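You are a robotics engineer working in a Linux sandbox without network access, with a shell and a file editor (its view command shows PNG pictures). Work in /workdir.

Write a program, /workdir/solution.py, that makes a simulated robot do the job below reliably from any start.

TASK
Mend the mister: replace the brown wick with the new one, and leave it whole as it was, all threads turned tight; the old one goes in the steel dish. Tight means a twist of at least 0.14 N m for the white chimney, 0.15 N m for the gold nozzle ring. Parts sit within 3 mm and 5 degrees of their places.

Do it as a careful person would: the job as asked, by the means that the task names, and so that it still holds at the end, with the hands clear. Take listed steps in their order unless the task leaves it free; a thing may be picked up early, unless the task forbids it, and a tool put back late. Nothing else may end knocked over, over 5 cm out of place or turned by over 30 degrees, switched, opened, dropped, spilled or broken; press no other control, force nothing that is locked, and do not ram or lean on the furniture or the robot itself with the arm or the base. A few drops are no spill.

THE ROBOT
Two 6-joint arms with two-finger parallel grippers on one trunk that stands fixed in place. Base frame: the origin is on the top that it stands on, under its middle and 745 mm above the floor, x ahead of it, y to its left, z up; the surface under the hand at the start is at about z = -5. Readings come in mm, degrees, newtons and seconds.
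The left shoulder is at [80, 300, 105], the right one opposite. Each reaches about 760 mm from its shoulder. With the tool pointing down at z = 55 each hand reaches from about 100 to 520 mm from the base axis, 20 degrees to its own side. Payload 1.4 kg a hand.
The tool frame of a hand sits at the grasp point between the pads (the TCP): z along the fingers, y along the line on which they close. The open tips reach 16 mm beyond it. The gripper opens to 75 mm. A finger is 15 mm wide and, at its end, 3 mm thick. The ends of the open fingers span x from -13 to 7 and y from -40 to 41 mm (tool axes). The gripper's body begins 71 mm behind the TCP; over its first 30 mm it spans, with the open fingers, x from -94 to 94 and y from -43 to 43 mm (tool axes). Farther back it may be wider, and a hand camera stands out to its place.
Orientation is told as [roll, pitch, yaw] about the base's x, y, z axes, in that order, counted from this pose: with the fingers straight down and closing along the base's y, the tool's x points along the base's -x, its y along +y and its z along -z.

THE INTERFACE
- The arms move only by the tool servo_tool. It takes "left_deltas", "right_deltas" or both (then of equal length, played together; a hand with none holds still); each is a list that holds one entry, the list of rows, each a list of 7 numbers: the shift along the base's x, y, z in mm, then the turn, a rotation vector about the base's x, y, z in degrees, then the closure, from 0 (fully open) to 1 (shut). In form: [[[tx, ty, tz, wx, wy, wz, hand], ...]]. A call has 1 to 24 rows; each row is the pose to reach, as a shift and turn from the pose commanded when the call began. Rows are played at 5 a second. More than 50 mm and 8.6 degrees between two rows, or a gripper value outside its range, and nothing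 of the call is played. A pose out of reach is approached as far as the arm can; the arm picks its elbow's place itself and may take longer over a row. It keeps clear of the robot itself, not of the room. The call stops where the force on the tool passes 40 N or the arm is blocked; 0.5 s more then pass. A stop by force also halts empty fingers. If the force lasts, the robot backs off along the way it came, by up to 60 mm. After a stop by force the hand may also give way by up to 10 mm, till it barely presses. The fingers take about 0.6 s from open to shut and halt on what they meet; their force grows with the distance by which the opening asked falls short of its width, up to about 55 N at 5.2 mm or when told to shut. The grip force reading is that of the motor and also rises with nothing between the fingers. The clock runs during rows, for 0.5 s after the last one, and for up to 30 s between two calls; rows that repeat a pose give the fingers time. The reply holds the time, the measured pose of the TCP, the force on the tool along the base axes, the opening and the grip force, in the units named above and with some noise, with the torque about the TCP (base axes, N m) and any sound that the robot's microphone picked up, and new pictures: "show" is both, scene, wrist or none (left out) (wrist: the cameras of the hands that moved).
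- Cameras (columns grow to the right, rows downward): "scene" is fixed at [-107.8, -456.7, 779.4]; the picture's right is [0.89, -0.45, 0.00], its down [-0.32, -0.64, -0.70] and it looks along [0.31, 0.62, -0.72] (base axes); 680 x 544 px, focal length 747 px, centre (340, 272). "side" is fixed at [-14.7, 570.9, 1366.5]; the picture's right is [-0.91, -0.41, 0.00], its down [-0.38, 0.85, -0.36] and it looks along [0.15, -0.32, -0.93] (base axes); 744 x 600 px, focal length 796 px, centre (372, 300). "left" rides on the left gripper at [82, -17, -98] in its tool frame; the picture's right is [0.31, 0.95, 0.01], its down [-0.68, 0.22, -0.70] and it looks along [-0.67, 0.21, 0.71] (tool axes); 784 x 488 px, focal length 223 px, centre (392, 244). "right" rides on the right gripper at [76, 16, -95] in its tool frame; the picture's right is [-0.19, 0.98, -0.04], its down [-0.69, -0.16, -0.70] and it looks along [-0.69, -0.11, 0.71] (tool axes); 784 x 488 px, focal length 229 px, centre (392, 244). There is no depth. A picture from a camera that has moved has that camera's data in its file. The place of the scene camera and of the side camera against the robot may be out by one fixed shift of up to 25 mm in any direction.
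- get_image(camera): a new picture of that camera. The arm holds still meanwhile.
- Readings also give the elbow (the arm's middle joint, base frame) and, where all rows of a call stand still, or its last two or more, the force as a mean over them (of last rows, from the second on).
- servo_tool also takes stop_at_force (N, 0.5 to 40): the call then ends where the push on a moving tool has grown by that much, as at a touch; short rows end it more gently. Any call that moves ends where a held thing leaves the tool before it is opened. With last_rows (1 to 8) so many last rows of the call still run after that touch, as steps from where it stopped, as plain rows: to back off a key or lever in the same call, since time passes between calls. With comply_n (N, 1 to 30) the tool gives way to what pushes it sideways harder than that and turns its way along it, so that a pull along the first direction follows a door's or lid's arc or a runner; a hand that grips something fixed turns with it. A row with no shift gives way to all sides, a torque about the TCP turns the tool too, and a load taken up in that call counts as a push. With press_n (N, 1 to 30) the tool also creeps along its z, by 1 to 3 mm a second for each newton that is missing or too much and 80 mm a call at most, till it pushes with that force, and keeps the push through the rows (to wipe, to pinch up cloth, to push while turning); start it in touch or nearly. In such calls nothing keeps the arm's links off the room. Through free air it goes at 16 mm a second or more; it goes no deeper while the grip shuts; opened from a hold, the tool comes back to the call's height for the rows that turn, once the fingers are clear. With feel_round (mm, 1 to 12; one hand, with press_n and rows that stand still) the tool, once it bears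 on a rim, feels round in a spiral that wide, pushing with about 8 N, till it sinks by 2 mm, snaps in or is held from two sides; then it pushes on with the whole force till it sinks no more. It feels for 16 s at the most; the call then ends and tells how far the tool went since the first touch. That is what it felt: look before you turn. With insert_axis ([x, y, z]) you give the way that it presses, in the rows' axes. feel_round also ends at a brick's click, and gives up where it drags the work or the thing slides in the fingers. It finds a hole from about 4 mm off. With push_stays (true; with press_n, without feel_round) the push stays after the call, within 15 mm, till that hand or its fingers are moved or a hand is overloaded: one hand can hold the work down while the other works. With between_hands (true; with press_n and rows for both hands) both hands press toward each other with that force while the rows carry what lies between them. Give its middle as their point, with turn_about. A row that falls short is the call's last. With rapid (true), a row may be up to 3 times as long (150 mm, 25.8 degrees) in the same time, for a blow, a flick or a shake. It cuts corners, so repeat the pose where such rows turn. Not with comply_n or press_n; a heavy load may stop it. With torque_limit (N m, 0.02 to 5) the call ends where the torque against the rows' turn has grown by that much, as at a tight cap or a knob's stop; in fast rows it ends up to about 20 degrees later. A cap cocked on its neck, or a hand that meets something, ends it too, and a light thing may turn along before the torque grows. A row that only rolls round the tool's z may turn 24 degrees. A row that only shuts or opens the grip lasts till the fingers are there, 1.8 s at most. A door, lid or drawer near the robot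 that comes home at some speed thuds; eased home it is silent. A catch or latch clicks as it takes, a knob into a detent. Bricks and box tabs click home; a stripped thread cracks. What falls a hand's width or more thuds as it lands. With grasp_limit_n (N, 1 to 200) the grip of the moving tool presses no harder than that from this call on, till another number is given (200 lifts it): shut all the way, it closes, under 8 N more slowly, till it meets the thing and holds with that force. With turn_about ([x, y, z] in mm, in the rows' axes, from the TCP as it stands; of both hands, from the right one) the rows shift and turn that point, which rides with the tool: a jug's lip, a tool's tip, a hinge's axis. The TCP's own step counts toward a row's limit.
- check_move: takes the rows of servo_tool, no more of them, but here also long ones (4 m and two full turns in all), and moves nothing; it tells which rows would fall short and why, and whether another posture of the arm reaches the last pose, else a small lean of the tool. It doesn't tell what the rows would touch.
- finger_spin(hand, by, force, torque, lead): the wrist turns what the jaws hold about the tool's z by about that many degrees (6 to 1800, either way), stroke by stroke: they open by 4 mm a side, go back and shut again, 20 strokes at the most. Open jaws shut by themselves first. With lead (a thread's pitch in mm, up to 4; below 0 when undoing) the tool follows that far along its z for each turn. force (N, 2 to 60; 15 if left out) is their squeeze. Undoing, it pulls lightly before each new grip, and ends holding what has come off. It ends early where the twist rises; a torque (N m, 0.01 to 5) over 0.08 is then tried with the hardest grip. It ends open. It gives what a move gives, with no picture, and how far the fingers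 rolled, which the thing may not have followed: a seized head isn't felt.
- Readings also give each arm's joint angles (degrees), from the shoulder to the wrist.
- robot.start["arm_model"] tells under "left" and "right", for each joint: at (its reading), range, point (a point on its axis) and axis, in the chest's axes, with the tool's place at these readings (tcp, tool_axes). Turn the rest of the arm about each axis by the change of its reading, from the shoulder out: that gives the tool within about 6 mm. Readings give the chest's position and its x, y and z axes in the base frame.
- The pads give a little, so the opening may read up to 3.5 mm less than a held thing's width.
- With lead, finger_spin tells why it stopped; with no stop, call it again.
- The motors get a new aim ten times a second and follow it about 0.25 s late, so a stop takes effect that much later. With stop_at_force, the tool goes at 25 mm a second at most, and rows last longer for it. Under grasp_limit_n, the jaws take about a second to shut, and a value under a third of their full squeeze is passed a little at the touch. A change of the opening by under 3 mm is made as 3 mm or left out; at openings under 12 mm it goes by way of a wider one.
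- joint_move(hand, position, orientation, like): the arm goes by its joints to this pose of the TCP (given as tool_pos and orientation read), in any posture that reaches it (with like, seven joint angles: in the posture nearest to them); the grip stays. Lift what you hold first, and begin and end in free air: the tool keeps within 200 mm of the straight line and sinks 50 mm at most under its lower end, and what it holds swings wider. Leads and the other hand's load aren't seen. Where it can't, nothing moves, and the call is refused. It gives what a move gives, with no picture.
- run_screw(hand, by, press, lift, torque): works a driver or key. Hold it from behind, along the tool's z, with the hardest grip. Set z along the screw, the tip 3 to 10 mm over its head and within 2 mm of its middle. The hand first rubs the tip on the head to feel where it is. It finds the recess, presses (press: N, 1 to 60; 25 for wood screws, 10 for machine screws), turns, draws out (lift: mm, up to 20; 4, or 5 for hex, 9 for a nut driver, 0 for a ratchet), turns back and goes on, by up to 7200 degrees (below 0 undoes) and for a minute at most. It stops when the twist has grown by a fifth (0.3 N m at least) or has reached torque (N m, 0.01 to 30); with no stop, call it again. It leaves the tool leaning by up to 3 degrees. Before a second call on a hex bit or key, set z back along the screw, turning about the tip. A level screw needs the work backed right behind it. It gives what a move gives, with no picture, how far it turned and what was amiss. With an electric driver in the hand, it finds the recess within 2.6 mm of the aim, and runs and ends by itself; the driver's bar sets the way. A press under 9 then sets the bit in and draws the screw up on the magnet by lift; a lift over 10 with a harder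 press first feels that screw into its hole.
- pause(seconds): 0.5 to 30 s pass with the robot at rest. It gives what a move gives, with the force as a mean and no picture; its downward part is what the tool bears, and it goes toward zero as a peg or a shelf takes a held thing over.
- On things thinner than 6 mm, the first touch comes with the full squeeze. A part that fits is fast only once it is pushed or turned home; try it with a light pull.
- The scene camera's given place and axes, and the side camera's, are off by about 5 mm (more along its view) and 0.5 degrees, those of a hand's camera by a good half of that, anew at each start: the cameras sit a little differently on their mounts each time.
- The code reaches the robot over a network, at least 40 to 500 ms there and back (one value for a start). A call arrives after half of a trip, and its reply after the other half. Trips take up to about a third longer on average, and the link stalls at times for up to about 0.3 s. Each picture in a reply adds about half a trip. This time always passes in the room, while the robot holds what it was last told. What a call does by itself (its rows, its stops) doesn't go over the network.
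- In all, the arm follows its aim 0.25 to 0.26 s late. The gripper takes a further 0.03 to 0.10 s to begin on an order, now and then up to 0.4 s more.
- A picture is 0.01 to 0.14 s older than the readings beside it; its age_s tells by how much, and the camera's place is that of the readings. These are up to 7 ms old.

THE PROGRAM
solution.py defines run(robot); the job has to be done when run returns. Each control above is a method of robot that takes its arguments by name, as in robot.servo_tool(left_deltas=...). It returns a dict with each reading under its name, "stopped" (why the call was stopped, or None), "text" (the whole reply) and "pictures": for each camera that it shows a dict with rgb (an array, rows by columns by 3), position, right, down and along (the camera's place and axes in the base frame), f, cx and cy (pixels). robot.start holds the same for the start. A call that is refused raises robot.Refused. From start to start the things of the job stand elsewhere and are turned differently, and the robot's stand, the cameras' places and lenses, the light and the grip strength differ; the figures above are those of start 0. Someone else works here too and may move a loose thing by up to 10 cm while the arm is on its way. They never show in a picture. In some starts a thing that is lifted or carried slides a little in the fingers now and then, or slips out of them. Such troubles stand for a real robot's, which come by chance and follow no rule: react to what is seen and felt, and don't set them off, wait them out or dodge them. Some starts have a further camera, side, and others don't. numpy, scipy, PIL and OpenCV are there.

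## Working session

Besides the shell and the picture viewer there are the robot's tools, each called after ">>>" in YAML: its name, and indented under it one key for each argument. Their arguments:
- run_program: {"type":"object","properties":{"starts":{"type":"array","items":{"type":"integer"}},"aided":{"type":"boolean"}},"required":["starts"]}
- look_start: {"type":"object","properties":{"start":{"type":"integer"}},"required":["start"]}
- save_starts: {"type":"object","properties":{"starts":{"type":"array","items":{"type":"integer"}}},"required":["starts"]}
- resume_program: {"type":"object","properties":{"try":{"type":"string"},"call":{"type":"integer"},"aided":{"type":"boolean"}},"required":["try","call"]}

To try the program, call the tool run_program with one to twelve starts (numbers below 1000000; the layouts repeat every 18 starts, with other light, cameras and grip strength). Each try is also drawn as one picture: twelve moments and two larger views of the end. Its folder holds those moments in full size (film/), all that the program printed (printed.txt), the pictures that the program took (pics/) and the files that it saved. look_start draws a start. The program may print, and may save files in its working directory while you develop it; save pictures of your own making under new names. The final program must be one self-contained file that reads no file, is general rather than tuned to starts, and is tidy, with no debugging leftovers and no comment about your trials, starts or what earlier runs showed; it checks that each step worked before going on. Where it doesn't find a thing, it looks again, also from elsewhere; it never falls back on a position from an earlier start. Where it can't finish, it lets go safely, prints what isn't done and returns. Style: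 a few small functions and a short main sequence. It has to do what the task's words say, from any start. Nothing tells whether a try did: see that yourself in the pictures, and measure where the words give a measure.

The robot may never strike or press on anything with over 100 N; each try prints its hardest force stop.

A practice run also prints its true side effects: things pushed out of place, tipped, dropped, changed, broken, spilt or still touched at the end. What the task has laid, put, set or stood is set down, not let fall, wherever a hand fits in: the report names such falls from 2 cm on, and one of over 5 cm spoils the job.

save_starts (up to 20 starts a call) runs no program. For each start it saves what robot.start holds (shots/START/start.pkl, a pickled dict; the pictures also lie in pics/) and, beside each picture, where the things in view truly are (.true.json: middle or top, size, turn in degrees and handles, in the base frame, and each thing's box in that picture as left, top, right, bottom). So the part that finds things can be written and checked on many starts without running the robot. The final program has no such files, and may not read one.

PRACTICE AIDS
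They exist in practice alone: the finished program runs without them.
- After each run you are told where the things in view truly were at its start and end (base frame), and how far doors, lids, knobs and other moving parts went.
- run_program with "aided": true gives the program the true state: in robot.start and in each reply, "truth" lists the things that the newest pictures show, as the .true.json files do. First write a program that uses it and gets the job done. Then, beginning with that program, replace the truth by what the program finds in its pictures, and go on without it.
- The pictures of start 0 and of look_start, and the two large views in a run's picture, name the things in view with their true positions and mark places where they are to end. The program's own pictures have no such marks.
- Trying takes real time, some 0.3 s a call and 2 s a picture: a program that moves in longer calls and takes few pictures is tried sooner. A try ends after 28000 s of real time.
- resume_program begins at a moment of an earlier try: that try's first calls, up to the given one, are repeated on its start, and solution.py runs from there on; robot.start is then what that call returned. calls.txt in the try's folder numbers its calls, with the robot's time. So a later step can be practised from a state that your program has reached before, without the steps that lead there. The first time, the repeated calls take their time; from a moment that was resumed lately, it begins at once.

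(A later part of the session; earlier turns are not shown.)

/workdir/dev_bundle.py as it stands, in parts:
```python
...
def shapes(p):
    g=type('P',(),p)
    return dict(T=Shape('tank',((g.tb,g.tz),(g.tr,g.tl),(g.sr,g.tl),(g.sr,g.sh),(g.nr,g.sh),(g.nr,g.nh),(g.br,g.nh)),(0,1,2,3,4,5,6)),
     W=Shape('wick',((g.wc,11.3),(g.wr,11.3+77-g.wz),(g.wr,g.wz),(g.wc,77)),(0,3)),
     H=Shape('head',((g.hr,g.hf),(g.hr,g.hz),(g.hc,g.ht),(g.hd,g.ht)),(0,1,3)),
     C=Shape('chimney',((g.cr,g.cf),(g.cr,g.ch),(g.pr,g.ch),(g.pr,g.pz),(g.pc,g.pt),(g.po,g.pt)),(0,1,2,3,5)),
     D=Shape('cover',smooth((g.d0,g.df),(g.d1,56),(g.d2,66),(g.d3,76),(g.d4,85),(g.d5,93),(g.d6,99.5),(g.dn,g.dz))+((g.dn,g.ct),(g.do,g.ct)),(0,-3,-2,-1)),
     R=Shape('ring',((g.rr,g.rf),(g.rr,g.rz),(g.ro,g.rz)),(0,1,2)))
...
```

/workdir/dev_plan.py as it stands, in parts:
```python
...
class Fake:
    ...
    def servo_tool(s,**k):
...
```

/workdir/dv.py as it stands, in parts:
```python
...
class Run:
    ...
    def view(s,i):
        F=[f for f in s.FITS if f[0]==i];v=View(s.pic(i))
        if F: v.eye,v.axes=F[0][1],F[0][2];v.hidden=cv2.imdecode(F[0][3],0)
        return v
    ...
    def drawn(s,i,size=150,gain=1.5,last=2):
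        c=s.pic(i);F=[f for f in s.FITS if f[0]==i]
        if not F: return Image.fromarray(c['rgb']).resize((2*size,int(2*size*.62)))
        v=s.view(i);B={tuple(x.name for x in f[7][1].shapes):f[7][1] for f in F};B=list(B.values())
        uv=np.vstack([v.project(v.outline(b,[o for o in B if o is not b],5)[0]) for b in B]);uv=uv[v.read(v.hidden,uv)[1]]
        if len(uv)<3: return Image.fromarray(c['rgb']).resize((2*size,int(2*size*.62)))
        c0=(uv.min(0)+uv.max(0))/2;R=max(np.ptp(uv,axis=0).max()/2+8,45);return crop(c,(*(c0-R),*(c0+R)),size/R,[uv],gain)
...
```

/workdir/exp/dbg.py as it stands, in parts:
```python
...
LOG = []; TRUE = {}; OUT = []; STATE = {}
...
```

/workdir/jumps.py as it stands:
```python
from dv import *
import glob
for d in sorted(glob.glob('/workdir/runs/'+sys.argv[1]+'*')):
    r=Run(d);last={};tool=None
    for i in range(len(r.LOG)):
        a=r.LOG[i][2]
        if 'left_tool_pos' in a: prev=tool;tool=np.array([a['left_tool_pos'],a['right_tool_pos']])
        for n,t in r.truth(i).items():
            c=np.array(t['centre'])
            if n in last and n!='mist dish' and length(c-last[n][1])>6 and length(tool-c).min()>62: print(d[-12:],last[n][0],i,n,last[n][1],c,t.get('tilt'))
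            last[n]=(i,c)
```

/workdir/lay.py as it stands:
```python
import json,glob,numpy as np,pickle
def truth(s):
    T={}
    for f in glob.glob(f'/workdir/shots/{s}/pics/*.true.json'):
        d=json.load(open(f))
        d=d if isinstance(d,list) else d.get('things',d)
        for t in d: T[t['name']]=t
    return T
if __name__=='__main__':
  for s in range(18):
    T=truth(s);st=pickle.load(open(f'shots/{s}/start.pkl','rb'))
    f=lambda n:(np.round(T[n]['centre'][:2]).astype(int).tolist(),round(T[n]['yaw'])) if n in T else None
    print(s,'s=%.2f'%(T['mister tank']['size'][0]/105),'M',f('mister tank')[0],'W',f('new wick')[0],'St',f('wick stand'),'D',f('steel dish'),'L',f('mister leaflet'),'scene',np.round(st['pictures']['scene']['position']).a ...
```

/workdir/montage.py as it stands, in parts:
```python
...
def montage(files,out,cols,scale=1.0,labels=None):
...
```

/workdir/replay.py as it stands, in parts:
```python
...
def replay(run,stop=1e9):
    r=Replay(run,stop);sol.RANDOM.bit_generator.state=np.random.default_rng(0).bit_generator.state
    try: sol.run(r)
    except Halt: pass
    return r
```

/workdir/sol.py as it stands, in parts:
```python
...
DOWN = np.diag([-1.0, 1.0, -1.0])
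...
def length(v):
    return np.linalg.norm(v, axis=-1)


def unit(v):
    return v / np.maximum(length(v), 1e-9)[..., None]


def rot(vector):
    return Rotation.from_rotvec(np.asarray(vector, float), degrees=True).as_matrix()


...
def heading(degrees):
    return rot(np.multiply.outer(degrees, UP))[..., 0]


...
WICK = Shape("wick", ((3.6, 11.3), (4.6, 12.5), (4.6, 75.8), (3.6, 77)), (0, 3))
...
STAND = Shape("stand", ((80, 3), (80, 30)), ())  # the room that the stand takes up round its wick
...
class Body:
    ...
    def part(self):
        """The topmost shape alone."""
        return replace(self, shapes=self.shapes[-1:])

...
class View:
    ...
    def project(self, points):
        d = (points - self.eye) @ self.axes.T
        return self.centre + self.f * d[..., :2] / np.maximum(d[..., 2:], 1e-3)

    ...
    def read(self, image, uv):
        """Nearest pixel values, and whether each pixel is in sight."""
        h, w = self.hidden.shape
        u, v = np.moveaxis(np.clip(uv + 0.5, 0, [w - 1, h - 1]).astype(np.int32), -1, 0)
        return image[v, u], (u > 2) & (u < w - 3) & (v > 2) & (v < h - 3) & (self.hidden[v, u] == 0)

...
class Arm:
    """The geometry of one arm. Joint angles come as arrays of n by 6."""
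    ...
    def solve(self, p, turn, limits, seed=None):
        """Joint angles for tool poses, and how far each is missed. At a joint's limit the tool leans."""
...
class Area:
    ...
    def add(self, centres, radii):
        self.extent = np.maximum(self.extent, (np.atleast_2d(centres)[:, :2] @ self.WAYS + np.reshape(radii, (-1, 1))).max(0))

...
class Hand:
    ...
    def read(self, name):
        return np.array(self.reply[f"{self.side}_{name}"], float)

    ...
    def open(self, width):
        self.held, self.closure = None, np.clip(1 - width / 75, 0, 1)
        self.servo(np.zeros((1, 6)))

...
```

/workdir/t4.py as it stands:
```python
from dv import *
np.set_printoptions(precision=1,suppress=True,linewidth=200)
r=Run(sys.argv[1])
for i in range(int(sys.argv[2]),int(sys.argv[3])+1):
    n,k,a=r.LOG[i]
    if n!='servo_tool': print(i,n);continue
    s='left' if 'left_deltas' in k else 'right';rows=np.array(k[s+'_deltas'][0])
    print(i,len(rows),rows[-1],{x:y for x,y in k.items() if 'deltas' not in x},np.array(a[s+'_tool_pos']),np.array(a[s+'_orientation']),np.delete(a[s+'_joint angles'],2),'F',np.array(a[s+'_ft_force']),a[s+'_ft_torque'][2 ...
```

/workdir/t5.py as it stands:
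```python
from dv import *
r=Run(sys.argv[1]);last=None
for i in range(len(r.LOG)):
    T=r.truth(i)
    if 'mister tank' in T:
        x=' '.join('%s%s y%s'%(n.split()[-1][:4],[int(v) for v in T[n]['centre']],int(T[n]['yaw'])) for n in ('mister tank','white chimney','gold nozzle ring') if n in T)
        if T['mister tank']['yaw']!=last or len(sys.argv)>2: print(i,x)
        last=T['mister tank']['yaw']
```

View /workdir/m1.png

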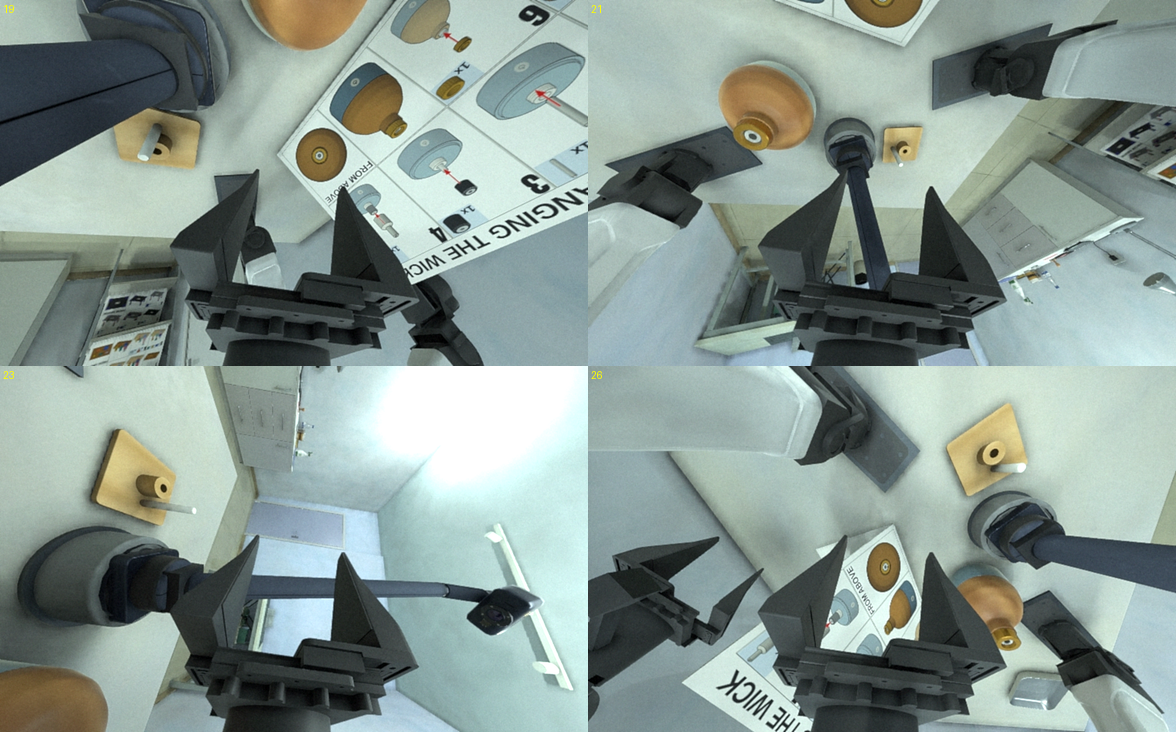

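```bash
cd /workdir && sed -i "s/            c=np.array(t\['centre'\])/            if 'centre' not in t: continue\n            c=np.array(t['centre'])/" jumps.py && python3 jumps.py 016; python3 - <<'E'
from lay import truth
import numpy as np
print([(round(float(np.hypot(*(np.array(truth(s)['new wick']['centre'])-truth(s)['wick stand']['centre'])[:2]))),truth(s)['new wick'].get('tilt')) for s in range(18) if 'wick stand' in truth(s)])
E
cat > t6.py <<'E'
from dv import *
import glob,collections
np.set_printoptions(precision=2,suppress=True,linewidth=200)
S=collections.defaultdict(list)
for d in sorted(glob.glob('runs/01[56]*')):
    r=Run(d);seen=set()
    for f in r.FITS:
        sh,b=f[7];key=(f[0],b.shapes[-1].name)
        if sh<0.7 or key in seen or (len(b.shapes)>1 and STAND not in b.shapes and b.shapes[-1] is not WICK): continue
        seen.add(key);T=r.truth(f[0]);names=[n for n,t in T.items() if 'centre' in t and length(np.array(t['centre'])-b.part.middle)<22 and b.shapes[-1].name.split()[-1]==n.split()[-1]]
        if not names: continue
        v=r.view(f[0]);p=b.part;s=p.shapes[0];ax=np.linspace(p.foot,p.top,12)[2:]
        out=unit(np.cross(np.cross(p.axis,v.eye-p.middle),p.axis));rs,zs=np.array(s.profile).T
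        pts=ax+out*0.8*p.scale*np.interp(np.linspace(s.foot,s.top-.01,12)[2:],zs,rs)[:,None]
        c,ok=v.read(v.tone,v.project(pts))
        ref,ok2=v.read(v.tone,v.project(p.middle*[1,1,0]+np.vstack([heading(np.arange(0,360,10))*k for k in (70,100,130)])))
        if ok.sum()<3: continue
        c=np.median(c[ok],0)-np.median(ref[ok2],0);S[names[0]].append([c.mean(),c[0]-c[2]])
for n,x in S.items(): print(n,len(x),'bright',np.percentile(np.array(x)[:,0],[0,10,50,90,100]),'warm',np.percentile(np.array(x)[:,1],[0,10,50,90,100]))
E
python3 t6.py
```

```text
s/016_start0 129 130 mister tank [179.  45.  25.] [175.  56.  26.] 1
[(21, 0), (28, 0), (21, 0), (23, 0), (21, 0), (21, 0), (19, 0), (23, 0), (29, 0), (20, 0), (23, 0), (24, 0), (29, 0), (20, 0), (25, 0), (20, 0), (0, 0)]Traceback (most recent call last):
  File "/workdir/t6.py", line 6, in <module>
    r=Run(d);seen=set()
  File "/workdir/dv.py", line 14, in __init__
    s.dir=run if '/' in run else glob.glob(f'/workdir/runs/{run}*')[0];s.LOG,F=pickle.load(open(s.dir+'/log.pkl','rb'));s.FITS=unplain(F)
                                                                                           ~~~~^^^^^^^^^^^^^^^^^^^^^^^
FileNotFoundError: [Errno 2] No such file or directory: 'runs/015_start1/log.pkl'
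```

```bash
cd /workdir && ls -la runs/016_start3 runs/015_start1 | head -30; df -h /workdir | tail -1; sed -i "s/01\[56\]/016/" t6.py && python3 t6.py; python3 t4.py 016_start0 128 133; python3 - <<'E'
from dv import *
r=Run('016_start0')
for i in (129,130,131): print(i,[(n,t['centre'],t.get('tilt')) for n,t in r.truth(i).items() if n in('wooden cover','mister tank')],r.LOG[i][2]['text'].split('\n')[-3:] if i==130 else '')
E
```

```text
runs/015_start1:
total 1252
drwxr-xr-x  2 agent agent    4096 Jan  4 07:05 .
drwxr-xr-x 27 agent agent    4096 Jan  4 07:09 ..
-rw-r--r--  1 agent agent   12567 Jan  1  1970 calls.txt
-rw-r--r--  1 agent agent   17699 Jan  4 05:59 dbg.txt
-rw-r--r--  1 agent agent 1156732 Jan  1  1970 film.png
-rw-r--r--  1 agent agent      30 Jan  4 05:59 printed.txt
-rw-r--r--  1 agent agent   70996 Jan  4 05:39 solution.py

runs/016_start3:
total 53524
drwxr-xr-x  4 agent agent     4096 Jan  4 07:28 .
drwxr-xr-x 27 agent agent     4096 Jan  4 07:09 ..
-rw-r--r--  1 agent agent    15106 Jan  1  1970 calls.txt
-rw-r--r--  1 agent agent    19879 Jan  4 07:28 dbg.txt
drwxr-xr-x  2 agent agent     4096 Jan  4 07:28 film
-rw-r--r--  1 agent agent  1144875 Jan  1  1970 film.png
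-rw-r--r--  1 agent agent 53489984 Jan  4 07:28 log.pkl
drwxr-xr-x  2 agent agent     4096 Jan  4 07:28 pics
-rw-r--r--  1 agent agent       33 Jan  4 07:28 printed.txt
-rw-r--r--  1 agent agent    18943 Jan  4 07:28 snaps.pkl
-rw-r--r--  1 agent agent    86796 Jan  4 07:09 solution.py
/dev/vda        252G  2.3G   79G   3% /
new wick 41 bright [-0.74 -0.41 -0.19 -0.05  0.04] warm [-0.13 -0.09 -0.03  0.07  0.12]
gold nozzle ring 21 bright [-0.79 -0.71 -0.54 -0.45 -0.31] warm [0.35 0.66 0.77 0.88 0.96]
wooden cover 21 bright [-0.61 -0.58 -0.38 -0.09 -0.03] warm [-0.01  0.02  0.44  0.55  0.57]
white chimney 23 bright [-0.26 -0.24 -0.11  0.07  0.18] warm [-0.03 -0.02  0.01  0.05  0.1 ]
black mist head 26 bright [-1.1  -1.   -0.91 -0.82 -0.79] warm [-0.18 -0.1  -0.04  0.01  0.06]
mister tank 17 bright [-0.34 -0.29 -0.22 -0.09 -0.03] warm [-0.23 -0.16 -0.09  0.01  0.03]
brown wick 15 bright [-0.65 -0.57 -0.38 -0.15 -0.13] warm [-0.13 -0.06  0.03  0.58  0.68]
128 2 [-2.1  0.6 -3.   0.5  0.3 -0.3  0.2] {} [175.8  50.1 119. ] [ -1.3 -25.3 -69.3] [ 63.8 -12.9 118.2  49.6  86.4  -5. ] F [ 0.  -0.1  1.3] -0.01 58.3 
129 2 [0. 0. 0. 0. 0. 0. 1.] {'grasp_limit_n': 200} [176.3  50.3 119.1] [ -1.3 -25.3 -69.2] [ 63.6 -12.9 118.2  49.6  86.4  -5.1] F [-0.9 -1.1  1. ] 0.04 32.9 
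130 24 [ -0.2   0.4 117.5   0.2   0.1   0.    1. ] {} [173.8  55.4 136.3] [ -1.6 -23.4 -69.3] [ 63.5 -12.3 113.5  55.7  86.1  -5.3] F [ 0.1 -0.4 -0.1] 0.0 15.4 stopped in row 5 (left hand): the held thing left the tool; 
131 1 [0.  0.  0.  0.  0.  0.  0.5] {} [174.3  55.9 136. ] [ -1.6 -23.3 -69.2] [ 63.4 -12.3 113.5  55.8  86.1  -5.3] F [ 0.4 -2.1  0.2] 0.04 39.4 
132 6 [-0.   0.  45.1 -0.  -0.   0.   0.5] {} [175.5  52.3 182.3] [ -1.5 -24.6 -69.5] [ 63.5 -11.3 102.4  64.6  86.   -5.5] F [-0.6  1.  -2.6] -0.04 39.4 
133 6 [-73.  -26.6 -11.7  22.7   5.8 -19.3   0.5] {} [100.4  27.2 171.6] [ -3.   -1.4 -87.9] [80.8 10.4 82.4 86.2 86.9 -7.1] F [-0.8  2.3 -1.2] 0.06 39.4 
129 [('mister tank', [179.0, 45.0, 25.0], 0), ('wooden cover', [179.0, 45.0, 76.0], 0)] 
130 [('mister tank', [175.0, 56.0, 26.0], 1), ('wooden cover', [176.0, 55.0, 77.0], 1)] ['chest position: [0.1, 0.1, 104.9]', 'chest axes: [[1.0, 0.0, 0.0], [0.0, 1.0, 0.0], [0.0, 0.0, 1.0]]', 'stopped in row 5 (left hand): the held thing left the tool; the commanded pose is now the measured one']
131 [('mister tank', [174.0, 57.0, 25.0], 0), ('wooden cover', [175.0, 56.0, 76.0], 0)] 
```

```bash
cd /workdir && sed -n '/take_off cover/,$p' runs/015_start0/dbg.txt | cut -c1-200 | head -14; grep -n -A8 "take_off cover" runs/016_start{3,4,8,11,17}/dbg.txt | grep "clasp\|reach_for" | cut -c1-150; python3 - <<'E'
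from dv import *
r=Run('016_start0');ims=[r.drawn(126,300)]
r=Run('016_start8')
import re
L=open(r.dir+'/dbg.txt').read().split('take_off cover')[1].split('\n');i=[int(l.split()[0]) for l in L if 'fit_thing' in l][1];ims.append(r.drawn(i,300))
montage(ims,'m1.png',2,1,[0,8])
E
```

```text
 101   255 take_off cover ==========
 104   260    fit_thing mister r0 0.84 moved 1.1 at [186.2  47.4  31.3] T[179.  45.  25.] t0 y-55.0
 109   268    reach_for q [ 64. -13. 118.  50.  92.   3.] tilt 25 gap 75
 110   268    fit_thing mister r0 0.86 moved 0.6 at [186.2  47.5  31.9] T[179.  45.  25.] t0 y-55.0
 111   270    clasp True F[ 1.6 -1.   2. ] Tz0.00 w32.2 miss [-0.1  0.1  0.4]
 114   281    fit_held cover [0.92, 0.92] tool [11.4  0.  38.7] ax [-24.6   0.1] world [268.6 285.4  68. ] T[267. 278.  65.] t0 y71.0
 121   293    lower 3.7(1.4)+0 1.5(0.8)+0 -1.3(1.3)+1 -2.7(0.6)+10 -3.4(0.7)+16 -2.6(0.7)+8
 123   297 take_off chimney ==========
 126   304    fit_thing mister r0 0.86 moved 2.4 at [185.4  47.9  29.7] T[179.  45.  25.] t0 y-55.0
 129   309    reach_for q [ 62.  12. 102.  66.  90.  12.] tilt 0 gap 74
 129   309    stroke_range 175
 135   318    fit_thing mister r0 0.81 moved 1.5 at [186.2  46.6  29.9] T[179.  45.  25.] t0 y-55.0
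 140   325    clasp True F[-0.9  3.9 -1. ] Tz-0.08 w36.0 miss [0.9 0.3 0. ]
 142   332    spin 175 16 F[ 3.3 -1.8 15.4] Tz-0.04 w35.8 tip [185.6  46.9  62.9]
runs/016_start3/dbg.txt-40- 115   242    reach_for q [ 54. -27. 122.  67. 108.  42.] tilt 25 gap 26
runs/016_start3/dbg.txt-42- 120   246    clasp True F[0.6 0.2 0.4] Tz-0.01 w37.4 miss [0.2 0.6 0.2]
runs/016_start4/dbg.txt-40- 116   254    reach_for q [ 72. -17. 118.  54.  86.  -6.] tilt 25 gap 71
runs/016_start4/dbg.txt-42- 119   256    clasp True F[-0.1 -0.8  0.3] Tz0.00 w35.6 miss [ 0.1  0.3 -0.1]
runs/016_start8/dbg.txt-49- 132   349    reach_for q [ 77. -25. 125.  56.  93.   6.] tilt 25 gap 47
runs/016_start8/dbg.txt-51- 139   358    clasp True F[ 2.  -0.1  2. ] Tz-0.05 w34.4 miss [-0.3 -0.3  0.3]
runs/016_start11/dbg.txt-42- 110   254    reach_for q [ 39. -25. 122.  74.  89.  -1.] tilt 10 gap 20
runs/016_start11/dbg.txt-44- 114   258    clasp True F[ 1.1 -0.1 -1. ] Tz0.00 w33.8 miss [-0.5 -0.1  0.2]
runs/016_start17/dbg.txt-43- 112   307    reach_for q [ 66. -15. 117.  52.  89.  -2.] tilt 25 gap 84
runs/016_start17/dbg.txt-45- 115   310    clasp True F[ 0.5 -3.4  0.1] Tz0.05 w35.1 miss [-0.1 -1.3 -0.2]
```

View /workdir/m1.png

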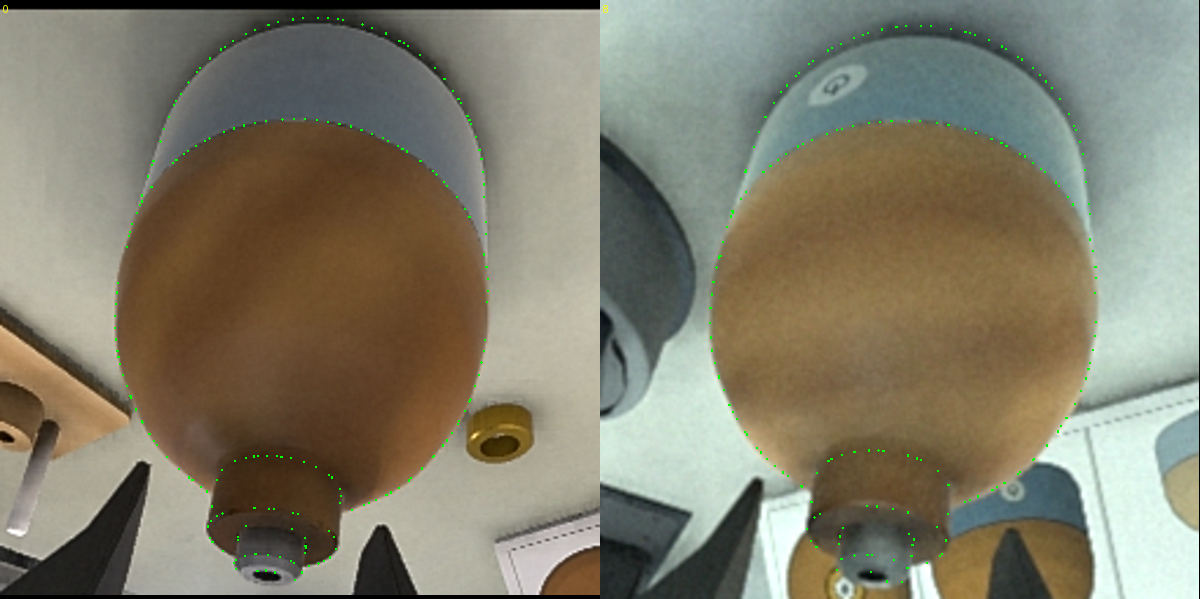

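```bash
cd /workdir && sed -n '128,132p' runs/016_start0/calls.txt && python3 - <<'E'
from dv import *
r=Run('016_start0');rows=np.round(r.LOG[130][1]['left_deltas'][0],2).tolist()
open('solution.py','w').write(f'''
import numpy as np
rows=np.array({rows})
def run(robot):
    last=np.zeros(7)
    for row in rows[:16]:
        d=row-last;d[6]=1;last=row
        a=robot.servo_tool(left_deltas=[[d.tolist()]])
        print(a['left_tool_pos'],a['left_width'],a['left_finger_force'],a['left_ft_force'],[(t['centre'],t.get('tilt')) for t in a['truth'] if t['name'] in ('wooden cover','mister tank')],(a['stopped'] or '')[:70])
''')
E
```

```text
128 298.6 s servo_tool
129 300.1 s servo_tool
130 302.4 s servo_tool
131 303.7 s servo_tool
132 305.8 s servo_tool
```

>>> resume_program:
  try: "016_start0"
  call: 129
  aided: true

```text
start 0: the program ran to its end; ended at 317 s after 16 calls; force stops 0; side effects: mist cover is still touched; picture: runs/017_start0/film.png
truly, at the start (base frame, mm): mister tank middle [179.0, 45.0, 25.0], turned -55.0 degrees; new wick middle [131.0, -126.0, 36.0], turned 101.0 degrees; wooden cover middle [179.0, 45.0, 76.0], turned -55.0 degrees; white chimney middle [179.0, 45.0, 83.0], turned -55.0 degrees; gold nozzle ring middle [179.0, 45.0, 119.0], turned -55.0 degrees; mist dish top [289.0, 498.0, -1.0], turned -84.0 degrees; mister leaflet middle [515.0, 155.0, 128.0], turned -93.0 degrees; steel dish middle [289.0, 498.0, 6.0], turned -84.0 degrees; wick stand middle [112.0, -118.0, 11.0], turned -109.0 degrees
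truly, at the end (base frame, mm): mister tank middle [179.0, 45.0, 25.0], turned -55.0 degrees; new wick middle [131.0, -126.0, 36.0], turned 101.0 degrees; wooden cover middle [181.0, 41.0, 149.0], turned -54.0 degrees; white chimney middle [179.0, 45.0, 83.0], turned -55.0 degrees; gold nozzle ring middle [308.0, 25.0, 2.0], turned -162.0 degrees; mist dish top [289.0, 498.0, -1.0], turned -84.0 degrees; wick stand middle [112.0, -118.0, 11.0], turned -109.0 degrees; mister leaflet middle [515.0, 155.0, 128.0], turned -93.0 degrees
[177.4, 50.0, 123.6] 33.4 1.2 [-0.9, 0.0, -2.1] [([179.0, 45.0, 25.0], 0), ([180.0, 45.0, 80.0], 0)] 
[177.1, 49.9, 128.7] 32.6 55.1 [-0.1, 0.4, -2.6] [([179.0, 45.0, 25.0], 0), ([180.0, 45.0, 81.0], 0)] 
[177.3, 49.6, 133.1] 32.6 55.0 [-1.2, 1.5, -2.4] [([179.0, 45.0, 25.0], 0), ([180.0, 45.0, 85.0], 0)] 
[177.8, 50.0, 137.1] 32.6 54.6 [-0.8, 0.6, -2.9] [([179.0, 45.0, 25.0], 0), ([180.0, 45.0, 89.0], 0)] 
[178.1, 50.2, 142.6] 32.6 55.4 [-1.4, 1.5, -2.6] [([179.0, 45.0, 25.0], 0), ([180.0, 45.0, 94.0], 0)] 
[177.9, 48.7, 148.3] 32.6 55.3 [-2.1, 0.5, -1.9] [([179.0, 45.0, 25.0], 0), ([181.0, 44.0, 101.0], 0)] 
[178.6, 48.8, 151.1] 32.6 54.6 [-1.4, 1.8, -2.7] [([179.0, 45.0, 25.0], 0), ([181.0, 44.0, 103.0], 0)] 
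[178.3, 48.4, 156.3] 32.6 55.0 [-0.5, 0.7, -2.1] [([179.0, 45.0, 25.0], 0), ([181.0, 43.0, 108.0], 0)] 
[178.2, 47.9, 162.2] 32.6 54.8 [-0.7, 1.8, -2.5] [([179.0, 45.0, 25.0], 0), ([181.0, 43.0, 114.0], 0)] 
[178.1, 48.5, 167.4] 32.6 54.3 [-0.3, 1.7, -1.2] [([179.0, 45.0, 25.0], 0), ([181.0, 43.0, 120.0], 0)] 
[177.8, 48.5, 172.4] 32.6 54.7 [0.0, 1.2, -2.6] [([179.0, 45.0, 25.0], 0), ([181.0, 43.0, 124.0], 0)] 
[178.7, 47.8, 177.4] 32.6 54.9 [-0.8, 1.8, -2.5] [([179.0, 45.0, 25.0], 0), ([182.0, 42.0, 129.0], 0)] 
[178.4, 46.4, 182.4] 32.6 54.9 [-1.0, 1.7, -3.1] [([179.0, 45.0, 25.0], 0), ([181.0, 41.0, 134.0], 0)] 
[177.8, 46.6, 187.0] 32.6 54.9 [-0.6, 1.6, -2.6] [([179.0, 45.0, 25.0], 0), ([181.0, 41.0, 139.0], 0)] 
[178.7, 46.1, 191.9] 32.6 54.8 [-0.4, 2.0, -2.9] [([179.0, 45.0, 25.0], 0), ([181.0, 40.0, 144.0], 0)] 
[178.0, 46.2, 196.9] 32.6 54.9 [-0.2, 1.8, -2.4] [([179.0, 45.0, 25.0], 0), ([181.0, 41.0, 149.0], 0)]
```

```bash
cd /workdir && cat > t7.py <<'E'
from dv import *
import glob
for d in sorted(glob.glob('runs/016*')):
    r=Run(d);out=[]
    for i,(n,k,a) in enumerate(r.LOG):
        if 'grasp_limit_n' in k:
            s='left' if 'left_deltas' in k else 'right';b=r.LOG[i+1][2];p=[x[2] for x in r.LOG[:i] if 'clock' in x[2]][-1]
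            out.append('%d:%.0f>%.0f(%.1f)'%(k['grasp_limit_n'],a[s+'_finger_force'],b.get(s+'_finger_force',-1),a['clock']-p['clock']))
    print(d,' '.join(out).replace('200:',''))
E
python3 t7.py
```

```text
runs/016_start0 55>55(1.4) 55>55(1.5) 55>55(1.5) 55>55(1.9) 55>55(1.5) 54>55(1.6) 55>54(1.5)
runs/016_start11 55>55(1.8) 55>54(1.5) 55>55(1.7) 55>55(1.3) 55>55(1.4) 55>55(1.4) 55>56(1.4) 55>55(1.8) 55>55(1.4) 55>55(1.3) 55>55(1.7) 56>55(1.4) 55>54(1.4) 55>55(1.3) 55>55(2.2) 56>55(1.8) 56>55(1.8) 55>54(2.1) 55>55(2.0) 25:21>20(2.5) 15:18>18(2.8) 15:35>35(2.8) 25:21>22(2.7) 55>55(1.6) 55>55(1.8)
runs/016_start17 52>51(1.9) 51>51(2.0) 51>51(1.9) 51>51(1.5) 51>51(1.5) 50>50(2.1) 51>51(1.5) 51>51(2.7) 51>51(1.6) 51>51(1.5) 51>50(2.8) 51>51(1.5) 51>51(2.0) 25:25>24(2.3) 15:1>0(1.8) 15:11>11(2.8) 15:30>30(3.0) 25:25>24(2.4) 51>51(2.0) 51>51(2.0) 51>51(1.5) 51>51(2.0) 51>51(1.5) 51>51(1.5) 51>51(1.9) 51>50(1.9) 51>51(1.5) 51>51(2.0) 51>50(2.0) 51>51(1.5) 51>51(2.1) 51>51(1.4) 51>51(1.5) 50>51(2.0)
runs/016_start3 52>52(1.6) 52>52(1.3) 51>52(1.7) 52>52(1.2) 52>52(1.2) 52>53(1.2) 52>52(1.7) 52>52(1.1) 52>52(1.7) 52>52(1.6) 51>52(1.3) 52>52(1.2) 52>52(1.9) 25:23>22(2.0) 15:26>27(2.7) 15:26>26(2.7) 25:22>22(2.0) 52>52(1.3) 52>51(1.2) 52>52(1.5) 52>52(1.6) 51>52(1.4) 52>52(1.3) 52>51(1.7) 51>52(1.7) 52>52(1.7) 52>52(1.1) 52>52(1.2) 52>52(1.4) 52>52(1.1) 52>52(1.7) 52>51(1.2) 52>52(1.4) 52>52(1.2)
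runs/016_start4 58>58(1.4) 57>58(1.3) 58>55(1.7) 58>58(1.4) 58>58(1.3) 58>58(1.4) 58>58(1.2) 58>57(1.3) 58>58(1.7) 57>58(1.5) 58>58(1.7) 58>58(1.7) 58>58(1.4) 25:22>22(2.5) 15:10>10(2.7) 15:32>31(2.8) 25:22>22(2.4) 58>58(1.4) 58>57(1.8) 58>58(1.7) 59>58(1.6) 58>57(1.4) 58>58(1.2) 58>58(1.4) 58>58(1.8) 58>58(1.3) 58>58(1.2) 58>57(1.8) 58>58(1.8) 58>58(1.3)
runs/016_start8 57>57(1.5) 57>56(1.5) 57>56(2.1) 57>57(1.5) 57>57(2.7) 57>57(1.5) 57>57(1.6) 57>56(1.9) 57>57(1.5) 57>57(1.4) 57>56(1.9) 57>56(1.5) 57>57(1.5) 25:21>21(2.7) 15:21>21(3.0)
```

```bash
cd /workdir
sed -n '/discard_wick/,/put_back mist/p' runs/016_start17/dbg.txt | cut -c1-210; echo; sed -n '146,149p' runs/016_start3/dbg.txt | cut -c1-200; grep -h "wick_in_dish" runs/016*/dbg.txt | cut -c1-150; grep -h "sits" runs/016*/dbg.txt | cut -c12-110
```

```text
 236   546 discard_wick  ==========
 239   550    fit_thing mister r0 0.77 moved 1.0 at [167.5 -46.7  31.6] T[170. -44.  27.] t0 y73.0
 240   553    reach_for q [ 69. -18. 131.  37.  94.   7.] tilt 30 gap 71
 241   553    fit_thing mister r0 0.65 moved 2.2 at [168.3 -44.7  31.2] T[170. -44.  27.] t0 y73.0
 245   559       ! stopped in row 1 (right hand): the held thing left the tool; the commanded pose is now the measured one | 
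 245   559    clasp False F[-0.7 -2.   0. ] Tz0.03 w17.8 miss [-1.  -0.7  0.4]
 250   566    fit_thing mister r0 0.75 moved 1.6 at [167.1 -44.7  32.1] T[170. -44.  27.] t0 y73.0
 251   568    reach_for q [ 70. -17. 130.  38.  95.   7.] tilt 30 gap 74
 252   568    fit_thing mister r0 0.65 moved 1.0 at [167.5 -44.5  31.3] T[170. -44.  27.] t0 y73.0
 256   576    clasp True F[ 1.  -0.3 -0.6] Tz0.00 w9.6 miss [ 2.1 -1.3 -0.4]
 257   580    pull_off True 
 259   586    meet_dish True at [ 181.5 -472.5   19.8]: 0.65 [ 184.5 -472.5   19.8] 72 [162 117] T[ 192. -467.    5.] t0 y76.0
 260   586    fit_held wick [0.93, 0.93] tool [13.1 -0.4 34.8] ax [-29.1   0.5] world [ 217.2 -406.8  153.8] T[ 222. -397.  152.] t8 y-62.0
 262   594    meet_dish True at [ 184.5 -472.5   19.8]: 0.50 [ 187.5 -478.5   19.8] 72 [162 117] T[ 192. -467.    5.] t0 y76.0
 269   605    lower 7.4(0.3)+0 4.3(0.2)+2 0.4(1.4)-0 -2.4(1.7)+1 -3.6(1.2)+3 -4.7(1.8)+3
 273   612    wick_in_dish True [(0.53, -54)] T[ 199. -476.    3.] t90 y144.0
 273   612 put_back wick ==========
 274   616 call_in left
 278   625    fit_offsets 1 0.81 off [ 0.5 -0.8 -0.7 -1.   1.4 -0.4] at [175.  -40.7  31.7] s 1.102 misfit 0.0 T[170. -44.  27.] t0 y73.0 s 1.105
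 280   631    fit_offsets 2 0.82 off [ 0.6  0.4 -1.5 -1.4  1.  -0.5] at [178. -46.  31.] s 1.101 misfit 0.3 T[170. -44.  27.] t0 y73.0 s 1.105
 283   642    fit_offsets 3 0.73 off [ 0.6 -0.2 -0.8 -1.4  1.1 -0.3] at [176.1 -43.4  31.6] s 1.097 misfit 1.5 T[170. -44.  27.] t0 y73.0 s 1.105
 285   647    fit_offsets 4 0.80 off [ 0.5  0.2 -1.1 -1.5  1.  -0.5] at [176.8 -44.4  31.5] s 1.096 misfit 1.6 T[170. -44.  27.] t0 y73.0 s 1.105
 287   651    fit_offsets 5 0.80 off [ 0.5  0.4 -0.8 -2.1  1.  -0.8] at [177.5 -45.4  28.7] s 1.097 misfit 2.1 T[170. -44.  27.] t0 y73.0 s 1.105
 290   662    fit_offsets 6 0.84 off [ 0.6  0.2 -0.3 -2.4  1.1 -0.5] at [177.4 -44.6  27.8] s 1.096 misfit 2.2 T[170. -44.  27.] t0 y73.0 s 1.105
 293   670    fit_thing wick stand r0 0.97 moved 2.0 at [ 48.4 121.8  46. ] T[ 52. 119.  40.] t0 y101.0
 300   680    reach_for q [106. -31. 138.  61. 118.  63.] tilt 30 gap 50
 301   680    fit_thing wick stand r0 0.93 moved 2.6 at [ 49.8 119.7  46. ] T[ 52. 119.  40.] t0 y101.0
 308   691    clasp True F[ 0.  -1.3  1.8] Tz-0.01 w9.2 miss [-0.9 -0.7  0.6]
 309   694    pull_off True 
 311   697    fit_held wick [0.98, 0.96] tool [10.1 -0.2 35.5] ax [-28.2   0.2] world [166.4 -42.1 116.3] T[168. -42. 112.] t1 y81.0
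 311   697    fit_thing mister r0 0.76 moved 1.3 at [168.6 -45.   30.9] T[170. -44.  27.] t0 y73.0
 317   704    fit_held wick [0.99, 0.99] tool [10.3 -0.1 35.3] ax [-28.  -0.] world [168.8 -44.2 109.6] T[170. -43. 104.] t0 y80.0
 317   704    fit_thing mister r0 0.80 moved 2.1 at [168.4 -46.9  31.6] T[170. -44.  27.] t0 y73.0
 337   733    lower 58.1(1.5)-2 54.2(1.1)+0 51.0(1.0)-1 48.7(0.7)+2 46.3(0.6)+1 42.1(0.4)+1 32.4(0.8)+1 21.5(0.6)+0 9.6(1.1)+1 2.9(1.0)+1 0.7(1.2)+5 -0.1(1.1)+10 0.4(1.1)+8 0.4(1.2)+6
 342   745    sits wick True [0.77, 0.91] off [ 0.2 -0.5  1.5] lean 1.6
 342   745 put_back mist head ==========

 422   673    spin -5 20 F[ 0.1  1.4 19.6] Tz0.03 w41.5 tip [196.5 161.8  67.2]
 432   683    fit_thing mister r0 0.85 moved 0.1 at [196.2 162.3  31.2] T[204. 162.  32.] t0 y92.0
 439   690    clasp True F[ 2.6 -2.6  0.5] Tz0.00 w41.5 miss [0.3 0.5 0.5]
 442   698    spin -175 16 F[-3.8 -2.6 15.9] Tz0.05 w41.5 tip [197.  163.8  66.7]
 320   573    wick_in_dish True [(0.44, -41)] T[620. 159.   4.] t90 y-52.0
 273   612    wick_in_dish True [(0.53, -54)] T[ 199. -476.    3.] t90 y144.0
 276   492    wick_in_dish True [(0.45, -35)] T[180. 435.   8.] t90 y26.0
 278   539    wick_in_dish True [(0.37, -40)] T[218. 394.   7.] t90 y-175.0
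 291   649    wick_in_dish True [(0.43, -46)] T[216. 506.   5.] t90 y-175.0
   sits cover False [0.38, 0.76] off [-5.3  7.1  1.9] lean 1.1
   sits wick True [0.72, 0.61] off [-0.1  0.   0.2] lean 0.8
   sits mist head True [0.74, 0.92] off [ 0.3  1.  -0.5] lean 2.5
   sits wick True [0.77, 0.91] off [ 0.2 -0.5  1.5] lean 1.6
   sits mist head True [0.81, 0.98] off [-0.7 -1.3 -0.2] lean 1.4
   sits chimney True [0.87, 0.81] off [ 0.3 -0.7  1.5] lean 0.5
   sits cover True [0.79, 0.82] off [ 0.5 -0.9  0.3] lean 1.3
   sits nozzle ring True [0.78, 0.93] off [ 0.5 -0.5 -0.9] lean 0.7
   sits wick True [0.82, 0.93] off [-0.  -0.2  1. ] lean 1.0
   sits mist head False [0.85, 0.9] off [-1.4  0.7  2.9] lean 1.1
   sits mist head True [0.77, 0.99] off [ 1.1 -2.   1.2] lean 1.2
   sits chimney True [0.84, 0.94] off [ 0.2 -0.6  1.6] lean 0.9
   sits cover True [0.94, 0.85] off [-0.1 -0.7  0.1] lean 0.1
   sits nozzle ring True [0.87, 0.95] off [-1.2  1.3  1. ] lean 2.7
   sits wick True [0.77, 0.81] off [-0.2 -0.3  0.2] lean 0.8
   sits mist head True [0.73, 0.97] off [-1.6 -1.6  0.5] lean 0.9
   sits chimney True [0.76, 0.94] off [ 0.4 -0.2 -0. ] lean 0.4
   sits cover True [0.97, 0.87] off [ 0.4 -1.3  0.5] lean 1.3
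   sits nozzle ring True [0.83, 0.83] off [-1.4  0.8  0.2] lean 1.9
```

```bash
cd /workdir && python3 t4.py 016_start3 403 406; python3 t4.py 016_start3 422 441;  python3 t5.py 016_start3 a | grep -E "^(40[3-6]|42[2-8]) " | cut -c1-70
```

```text
403 2 [0. 0. 0. 0. 0. 0. 1.] {'grasp_limit_n': 200} [207.2 158.4  86.4] [-0.3 -1.1 41.5] [ 32.7 -13.1 124.8  67.8  91.   74.2] F [1.2 0.1 0.4] -0.14 41.1 
404 3 [0. 0. 0. 0. 0. 0. 1.] {'press_n': 16} [205.4 159.1  83.3] [-0.3 -0.7 41.4] [ 32.6 -13.4 125.7  67.2  90.6  74. ] F [ 3.8  2.1 23.7] -0.16 41.1 
405 24 [  -5.3   -0.9    0.6    4.6    0.1 -175.6    1. ] {'press_n': 16, 'torque_limit': 0.14} [202.4 155.1  86.4] [  2.3  -0.5 -84.6] [ 53.3  -8.  120.8  65.6  91.7 -31.3] F [1.6 1.7 2.1] -0.06 41.1 stopped in row 18 (left hand): the torque grew by the amount
406 1 [0.  0.  0.  0.  0.  0.  0.1] {} [202.1 155.6  86.4] [  2.2  -0.5 -83.6] [ 53.1  -8.  120.8  65.7  91.7 -30.5] F [-1.3  1.4 -0.1] -0.01 68.3 
422 2 [ 0.1 -0.4 -0.1  0.2  0.  -5.6  1. ] {'press_n': 20} [205.5 156.8  84.3] [ 0.5 -0.7 -4. ] [ 38.3  -6.6 120.1  66.3  90.8  34.2] F [ 0.1  1.4 19.6] 0.03 41.5 
423 1 [0.  0.  0.  0.  0.  0.  0.1] {} [205.7 147.1  84.8] [-1.9 -0.7 -3.3] [ 38.5  -6.7 120.   65.   88.8  35.2] F [ 0. -7. 18.] -0.02 67.7 
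424 2 [-4.6 14.8  3.4  0.8  1.  -0.3  0.1] {} [206.2 153.3  87. ] [-2.5 -1.3 -2.6] [ 37.1  -8.4 120.9  65.   88.7  34.6] F [ 0.3 -8.2 15.6] 0.01 67.7 
425 8 [-0.7  1.1 -0.6 -1.2 -0.3 44.5  0.1] {} [211.7 154.5  86.9] [-4.1  1.2 40.5] [ 30.4 -14.3 126.1  64.8  87.5  71. ] F [ 2.5 -6.1 15.5] -0.07 67.7 
426 2 [-4.1  3.3  0.9  4.1 -0.4  0.4  0.1] {} [211.4 161.3  84.7] [-0.9 -3.1 40.4] [ 33.  -13.6 125.2  66.6  92.8  73.3] F [2.4 0.2 8.9] -0.07 68.0 
427 2 [-6.3 -2.1  1.3 -1.   1.1  0.5  0.1] {} [210.9 160.9  85. ] [-1.3 -3.6 41. ] [ 33.3 -14.2 125.5  66.5  93.1  74.2] F [ 8.9  1.1 14.3] -0.08 68.0 
428 2 [-4.3 -2.3  3.  -1.2  1.4 -0.8  0.1] {} [196.7 167.8  86. ] [ 2.  -2.  40.3] [ 33.4 -14.2 125.6  70.   92.5  73.8] F [ 1.8 -0.8  0.5] 0.06 68.3 
429 2 [ 9.7 -9.5  1.  -2.6 -1.8  1.2  0.1] {} [202.5 160.7  86.9] [ 0.  -1.3 40.7] [ 33.2 -14.  125.2  68.4  91.2  73.9] F [-0.9 -0.5 -0.6] -0.01 68.3 
430 2 [ 4.3 -2.5 -0.7  0.3  0.5  0.1  0.1] {} [206.1 158.5  85.6] [ 0.6 -1.1 40.7] [ 33.1 -12.4 124.4  68.3  91.2  73.9] F [-1.1  1.1 -1. ] 0.02 68.3 
431 2 [-0.9  1.9 -0.3 -0.3 -1.8 -0.   0.1] {} [204.8 158.8  85.8] [-0.5 -1.5 40.7] [ 33.3 -13.8 125.3  67.5  91.3  73.9] F [ 1.4 -1.   0.9] 0.01 68.3 
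432 get_image
433 2 [ 3.  -1.1  2.8 -0.4 -0.6  0.2  0.1] {} [206.8 157.3  88.7] [-1.4 -1.8 40.8] [ 33.4 -14.2 125.   67.4  91.3  74.1] F [-0.6  1.6 -1.2] -0.04 68.3 
434 2 [-2.   2.1 -2.8  0.4  0.6  0.2  0.1] {} [205.1 159.1  85.8] [-1.  -1.6 41. ] [ 33.2 -14.3 125.7  67.2  91.3  74.1] F [ 1.  -1.1  1. ] -0.02 68.3 
435 2 [ 1.1 -0.4  2.2 -0.3 -0.5  0.1  0.1] {} [207.6 158.6  87.9] [-1.5 -1.7 41.3] [ 32.9 -14.4 125.3  67.2  91.3  74.1] F [ 1.1 -0.4 -0.5] -0.02 68.3 
436 2 [-2.3  0.5 -1.5  0.2  0.3 -0.2  0.1] {} [205. 159.  87.] [-1.3 -1.7 41. ] [ 33.2 -14.7 125.7  67.2  91.3  74.1] F [ 1.2 -0.9  0.8] -0.02 68.3 
437 2 [ 2.2 -0.8  0.8 -0.  -0.1  0.1  0.1] {} [206.6 158.5  87.5] [-1.4 -1.7 41.1] [ 33.1 -14.4 125.4  67.2  91.3  74.1] F [-1.5  0.4 -1.6] 0.02 68.3 
438 2 [-2.1  0.7 -0.8  0.1  0.1 -0.2  0.1] {} [205.4 158.5  87.6] [-1.5 -1.7 41. ] [ 33.2 -14.7 125.6  67.2  91.3  74.1] F [1.1 0.  0.3] 0.01 68.3 
439 2 [0. 0. 0. 0. 0. 0. 1.] {'grasp_limit_n': 200} [206.3 158.6  87.5] [-1.6 -1.7 41.1] [ 33.1 -14.7 125.6  67.1  91.2  74.1] F [ 2.6 -2.6  0.5] 0.0 41.5 
440 3 [0. 0. 0. 0. 0. 0. 1.] {'press_n': 16} [205.4 158.5  86.2] [-1.8 -1.7 41.2] [ 33.1 -15.  126.1  66.7  91.1  74.3] F [ 5.1  0.7 22.3] 0.0 41.5 
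441 24 [  -4.8   -0.3    2.8    6.     1.  -168.6    1. ] {'press_n': 16, 'torque_limit': 0.14} [202.5 157.2  86.5] [   2.1    1.8 -125.6] [ 58.7 -13.4 125.5  66.7  92.4 -67. ] F [-2.1 -1.  15.9] 0.02 41.5 
403 tank[205, 161, 32] y91 chim[205, 161, 105] y16 ring[234, 299, 6] y
404 tank[205, 161, 32] y91 chim[205, 161, 105] y16 ring[234, 299, 6] y
405 tank[204, 161, 33] y91 chim[204, 161, 104] y-110 ring[234, 299, 6]
406 tank[204, 161, 32] y91 chim[204, 161, 104] y-110 ring[234, 299, 6]
422 tank[204, 161, 32] y91 chim[204, 161, 103] y-155 ring[234, 299, 6]
423 tank[204, 162, 33] y91 chim[204, 163, 104] y-154 ring[234, 299, 6]
424 tank[204, 163, 35] y91 chim[205, 167, 106] y-153 ring[234, 299, 6]
425 tank[204, 163, 34] y92 chim[203, 165, 106] y-110 ring[234, 299, 6]
426 tank[204, 162, 32] y92 chim[204, 162, 104] y-109 ring[234, 299, 6]
427 tank[204, 162, 33] y92 chim[204, 162, 104] y-109 ring[234, 299, 6]
428 tank[204, 162, 32] y92 chim[204, 162, 104] y-109 ring[234, 299, 6]
```

```bash
cd /workdir && cat > t8.py <<'E'
from dv import *
import glob
np.set_printoptions(precision=2,suppress=True,linewidth=200)
for d in sorted(glob.glob('runs/016*')):
    r=Run(d);st=r.LOG[0][2];A={s:Arm(st,s) for s in('left','right')};prev=st;D=[];lastdir=np.zeros(6)
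    def pose(a,s): return np.array(a[s+'_tool_pos']),Rotation.from_euler('xyz',a[s+'_orientation'],degrees=True).as_matrix()@DOWN
    def ik(s,p,R,a): return A[s].solve(p,R,A[s].range+[-5,5],np.delete(a[s+'_joint angles'],2))[0][0]
    for n,k,a in r.LOG[1:]:
        if n!='servo_tool': continue
        s='left' if 'left_deltas' in k else 'right';rows=np.array(k[s+'_deltas'][0]);row=rows[-1]
        if np.abs(row[:6]).max()>0:
            p,R=pose(prev,s);q0=ik(s,p,R,prev);q1=ik(s,*pose(a,s),a)
            if len(rows)==2 and length(row[:3])<6 and len(k)==1 and length(np.array(a[s+'_ft_force']))<4 and length(np.array(prev[s+'_ft_force']))<4:
                c=ik(s,p+row[:3],rot(row[3:6])@R,prev)-q0;D.append((c,q1-q0,lastdir))
                lastdir=np.where(np.abs(c)>0.1,np.sign(c),lastdir)
            else: lastdir=np.sign(q1-q0)
        prev=a
    c,m,l=map(np.array,zip(*D));out=[]
    for j in range(3):
        rev=(np.sign(c[:,j])!=l[:,j])&(np.abs(c[:,j])>0.15);same=(np.sign(c[:,j])==l[:,j])&(np.abs(c[:,j])>0.15);e=(c-m)[:,j]*np.sign(c[:,j])
        out.append('j%d rev %.2f same %.2f sd %.2f'%(j+1,e[rev].mean(),e[same].mean(),e[rev].std()))
    print(d,len(D),out,'wrist drift',np.abs(m[:,3:]).mean(0))
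E
python3 t8.py
```

```text
runs/016_start0 39 ['j1 rev 0.06 same 0.03 sd 0.15', 'j2 rev 0.18 same -0.06 sd 0.23', 'j3 rev 0.16 same -0.09 sd 0.23'] wrist drift [0.3  0.07 0.88]
runs/016_start11 105 ['j1 rev 0.04 same -0.04 sd 0.18', 'j2 rev 0.21 same 0.02 sd 0.22', 'j3 rev 0.23 same 0.00 sd 0.18'] wrist drift [0.2  0.09 0.35]
runs/016_start17 175 ['j1 rev 0.06 same 0.02 sd 0.13', 'j2 rev 0.19 same 0.05 sd 0.20', 'j3 rev 0.20 same -0.01 sd 0.20'] wrist drift [0.29 0.13 0.27]
runs/016_start3 189 ['j1 rev 0.05 same -0.09 sd 0.19', 'j2 rev 0.24 same 0.02 sd 0.23', 'j3 rev 0.23 same 0.03 sd 0.23'] wrist drift [0.23 0.09 0.28]
runs/016_start4 160 ['j1 rev 0.05 same -0.03 sd 0.14', 'j2 rev 0.19 same 0.03 sd 0.20', 'j3 rev 0.12 same 0.09 sd 0.23'] wrist drift [0.22 0.12 0.45]
runs/016_start8 73 ['j1 rev 0.08 same -0.05 sd 0.15', 'j2 rev 0.26 same -0.05 sd 0.26', 'j3 rev 0.24 same 0.13 sd 0.16'] wrist drift [0.22 0.1  0.62]
```

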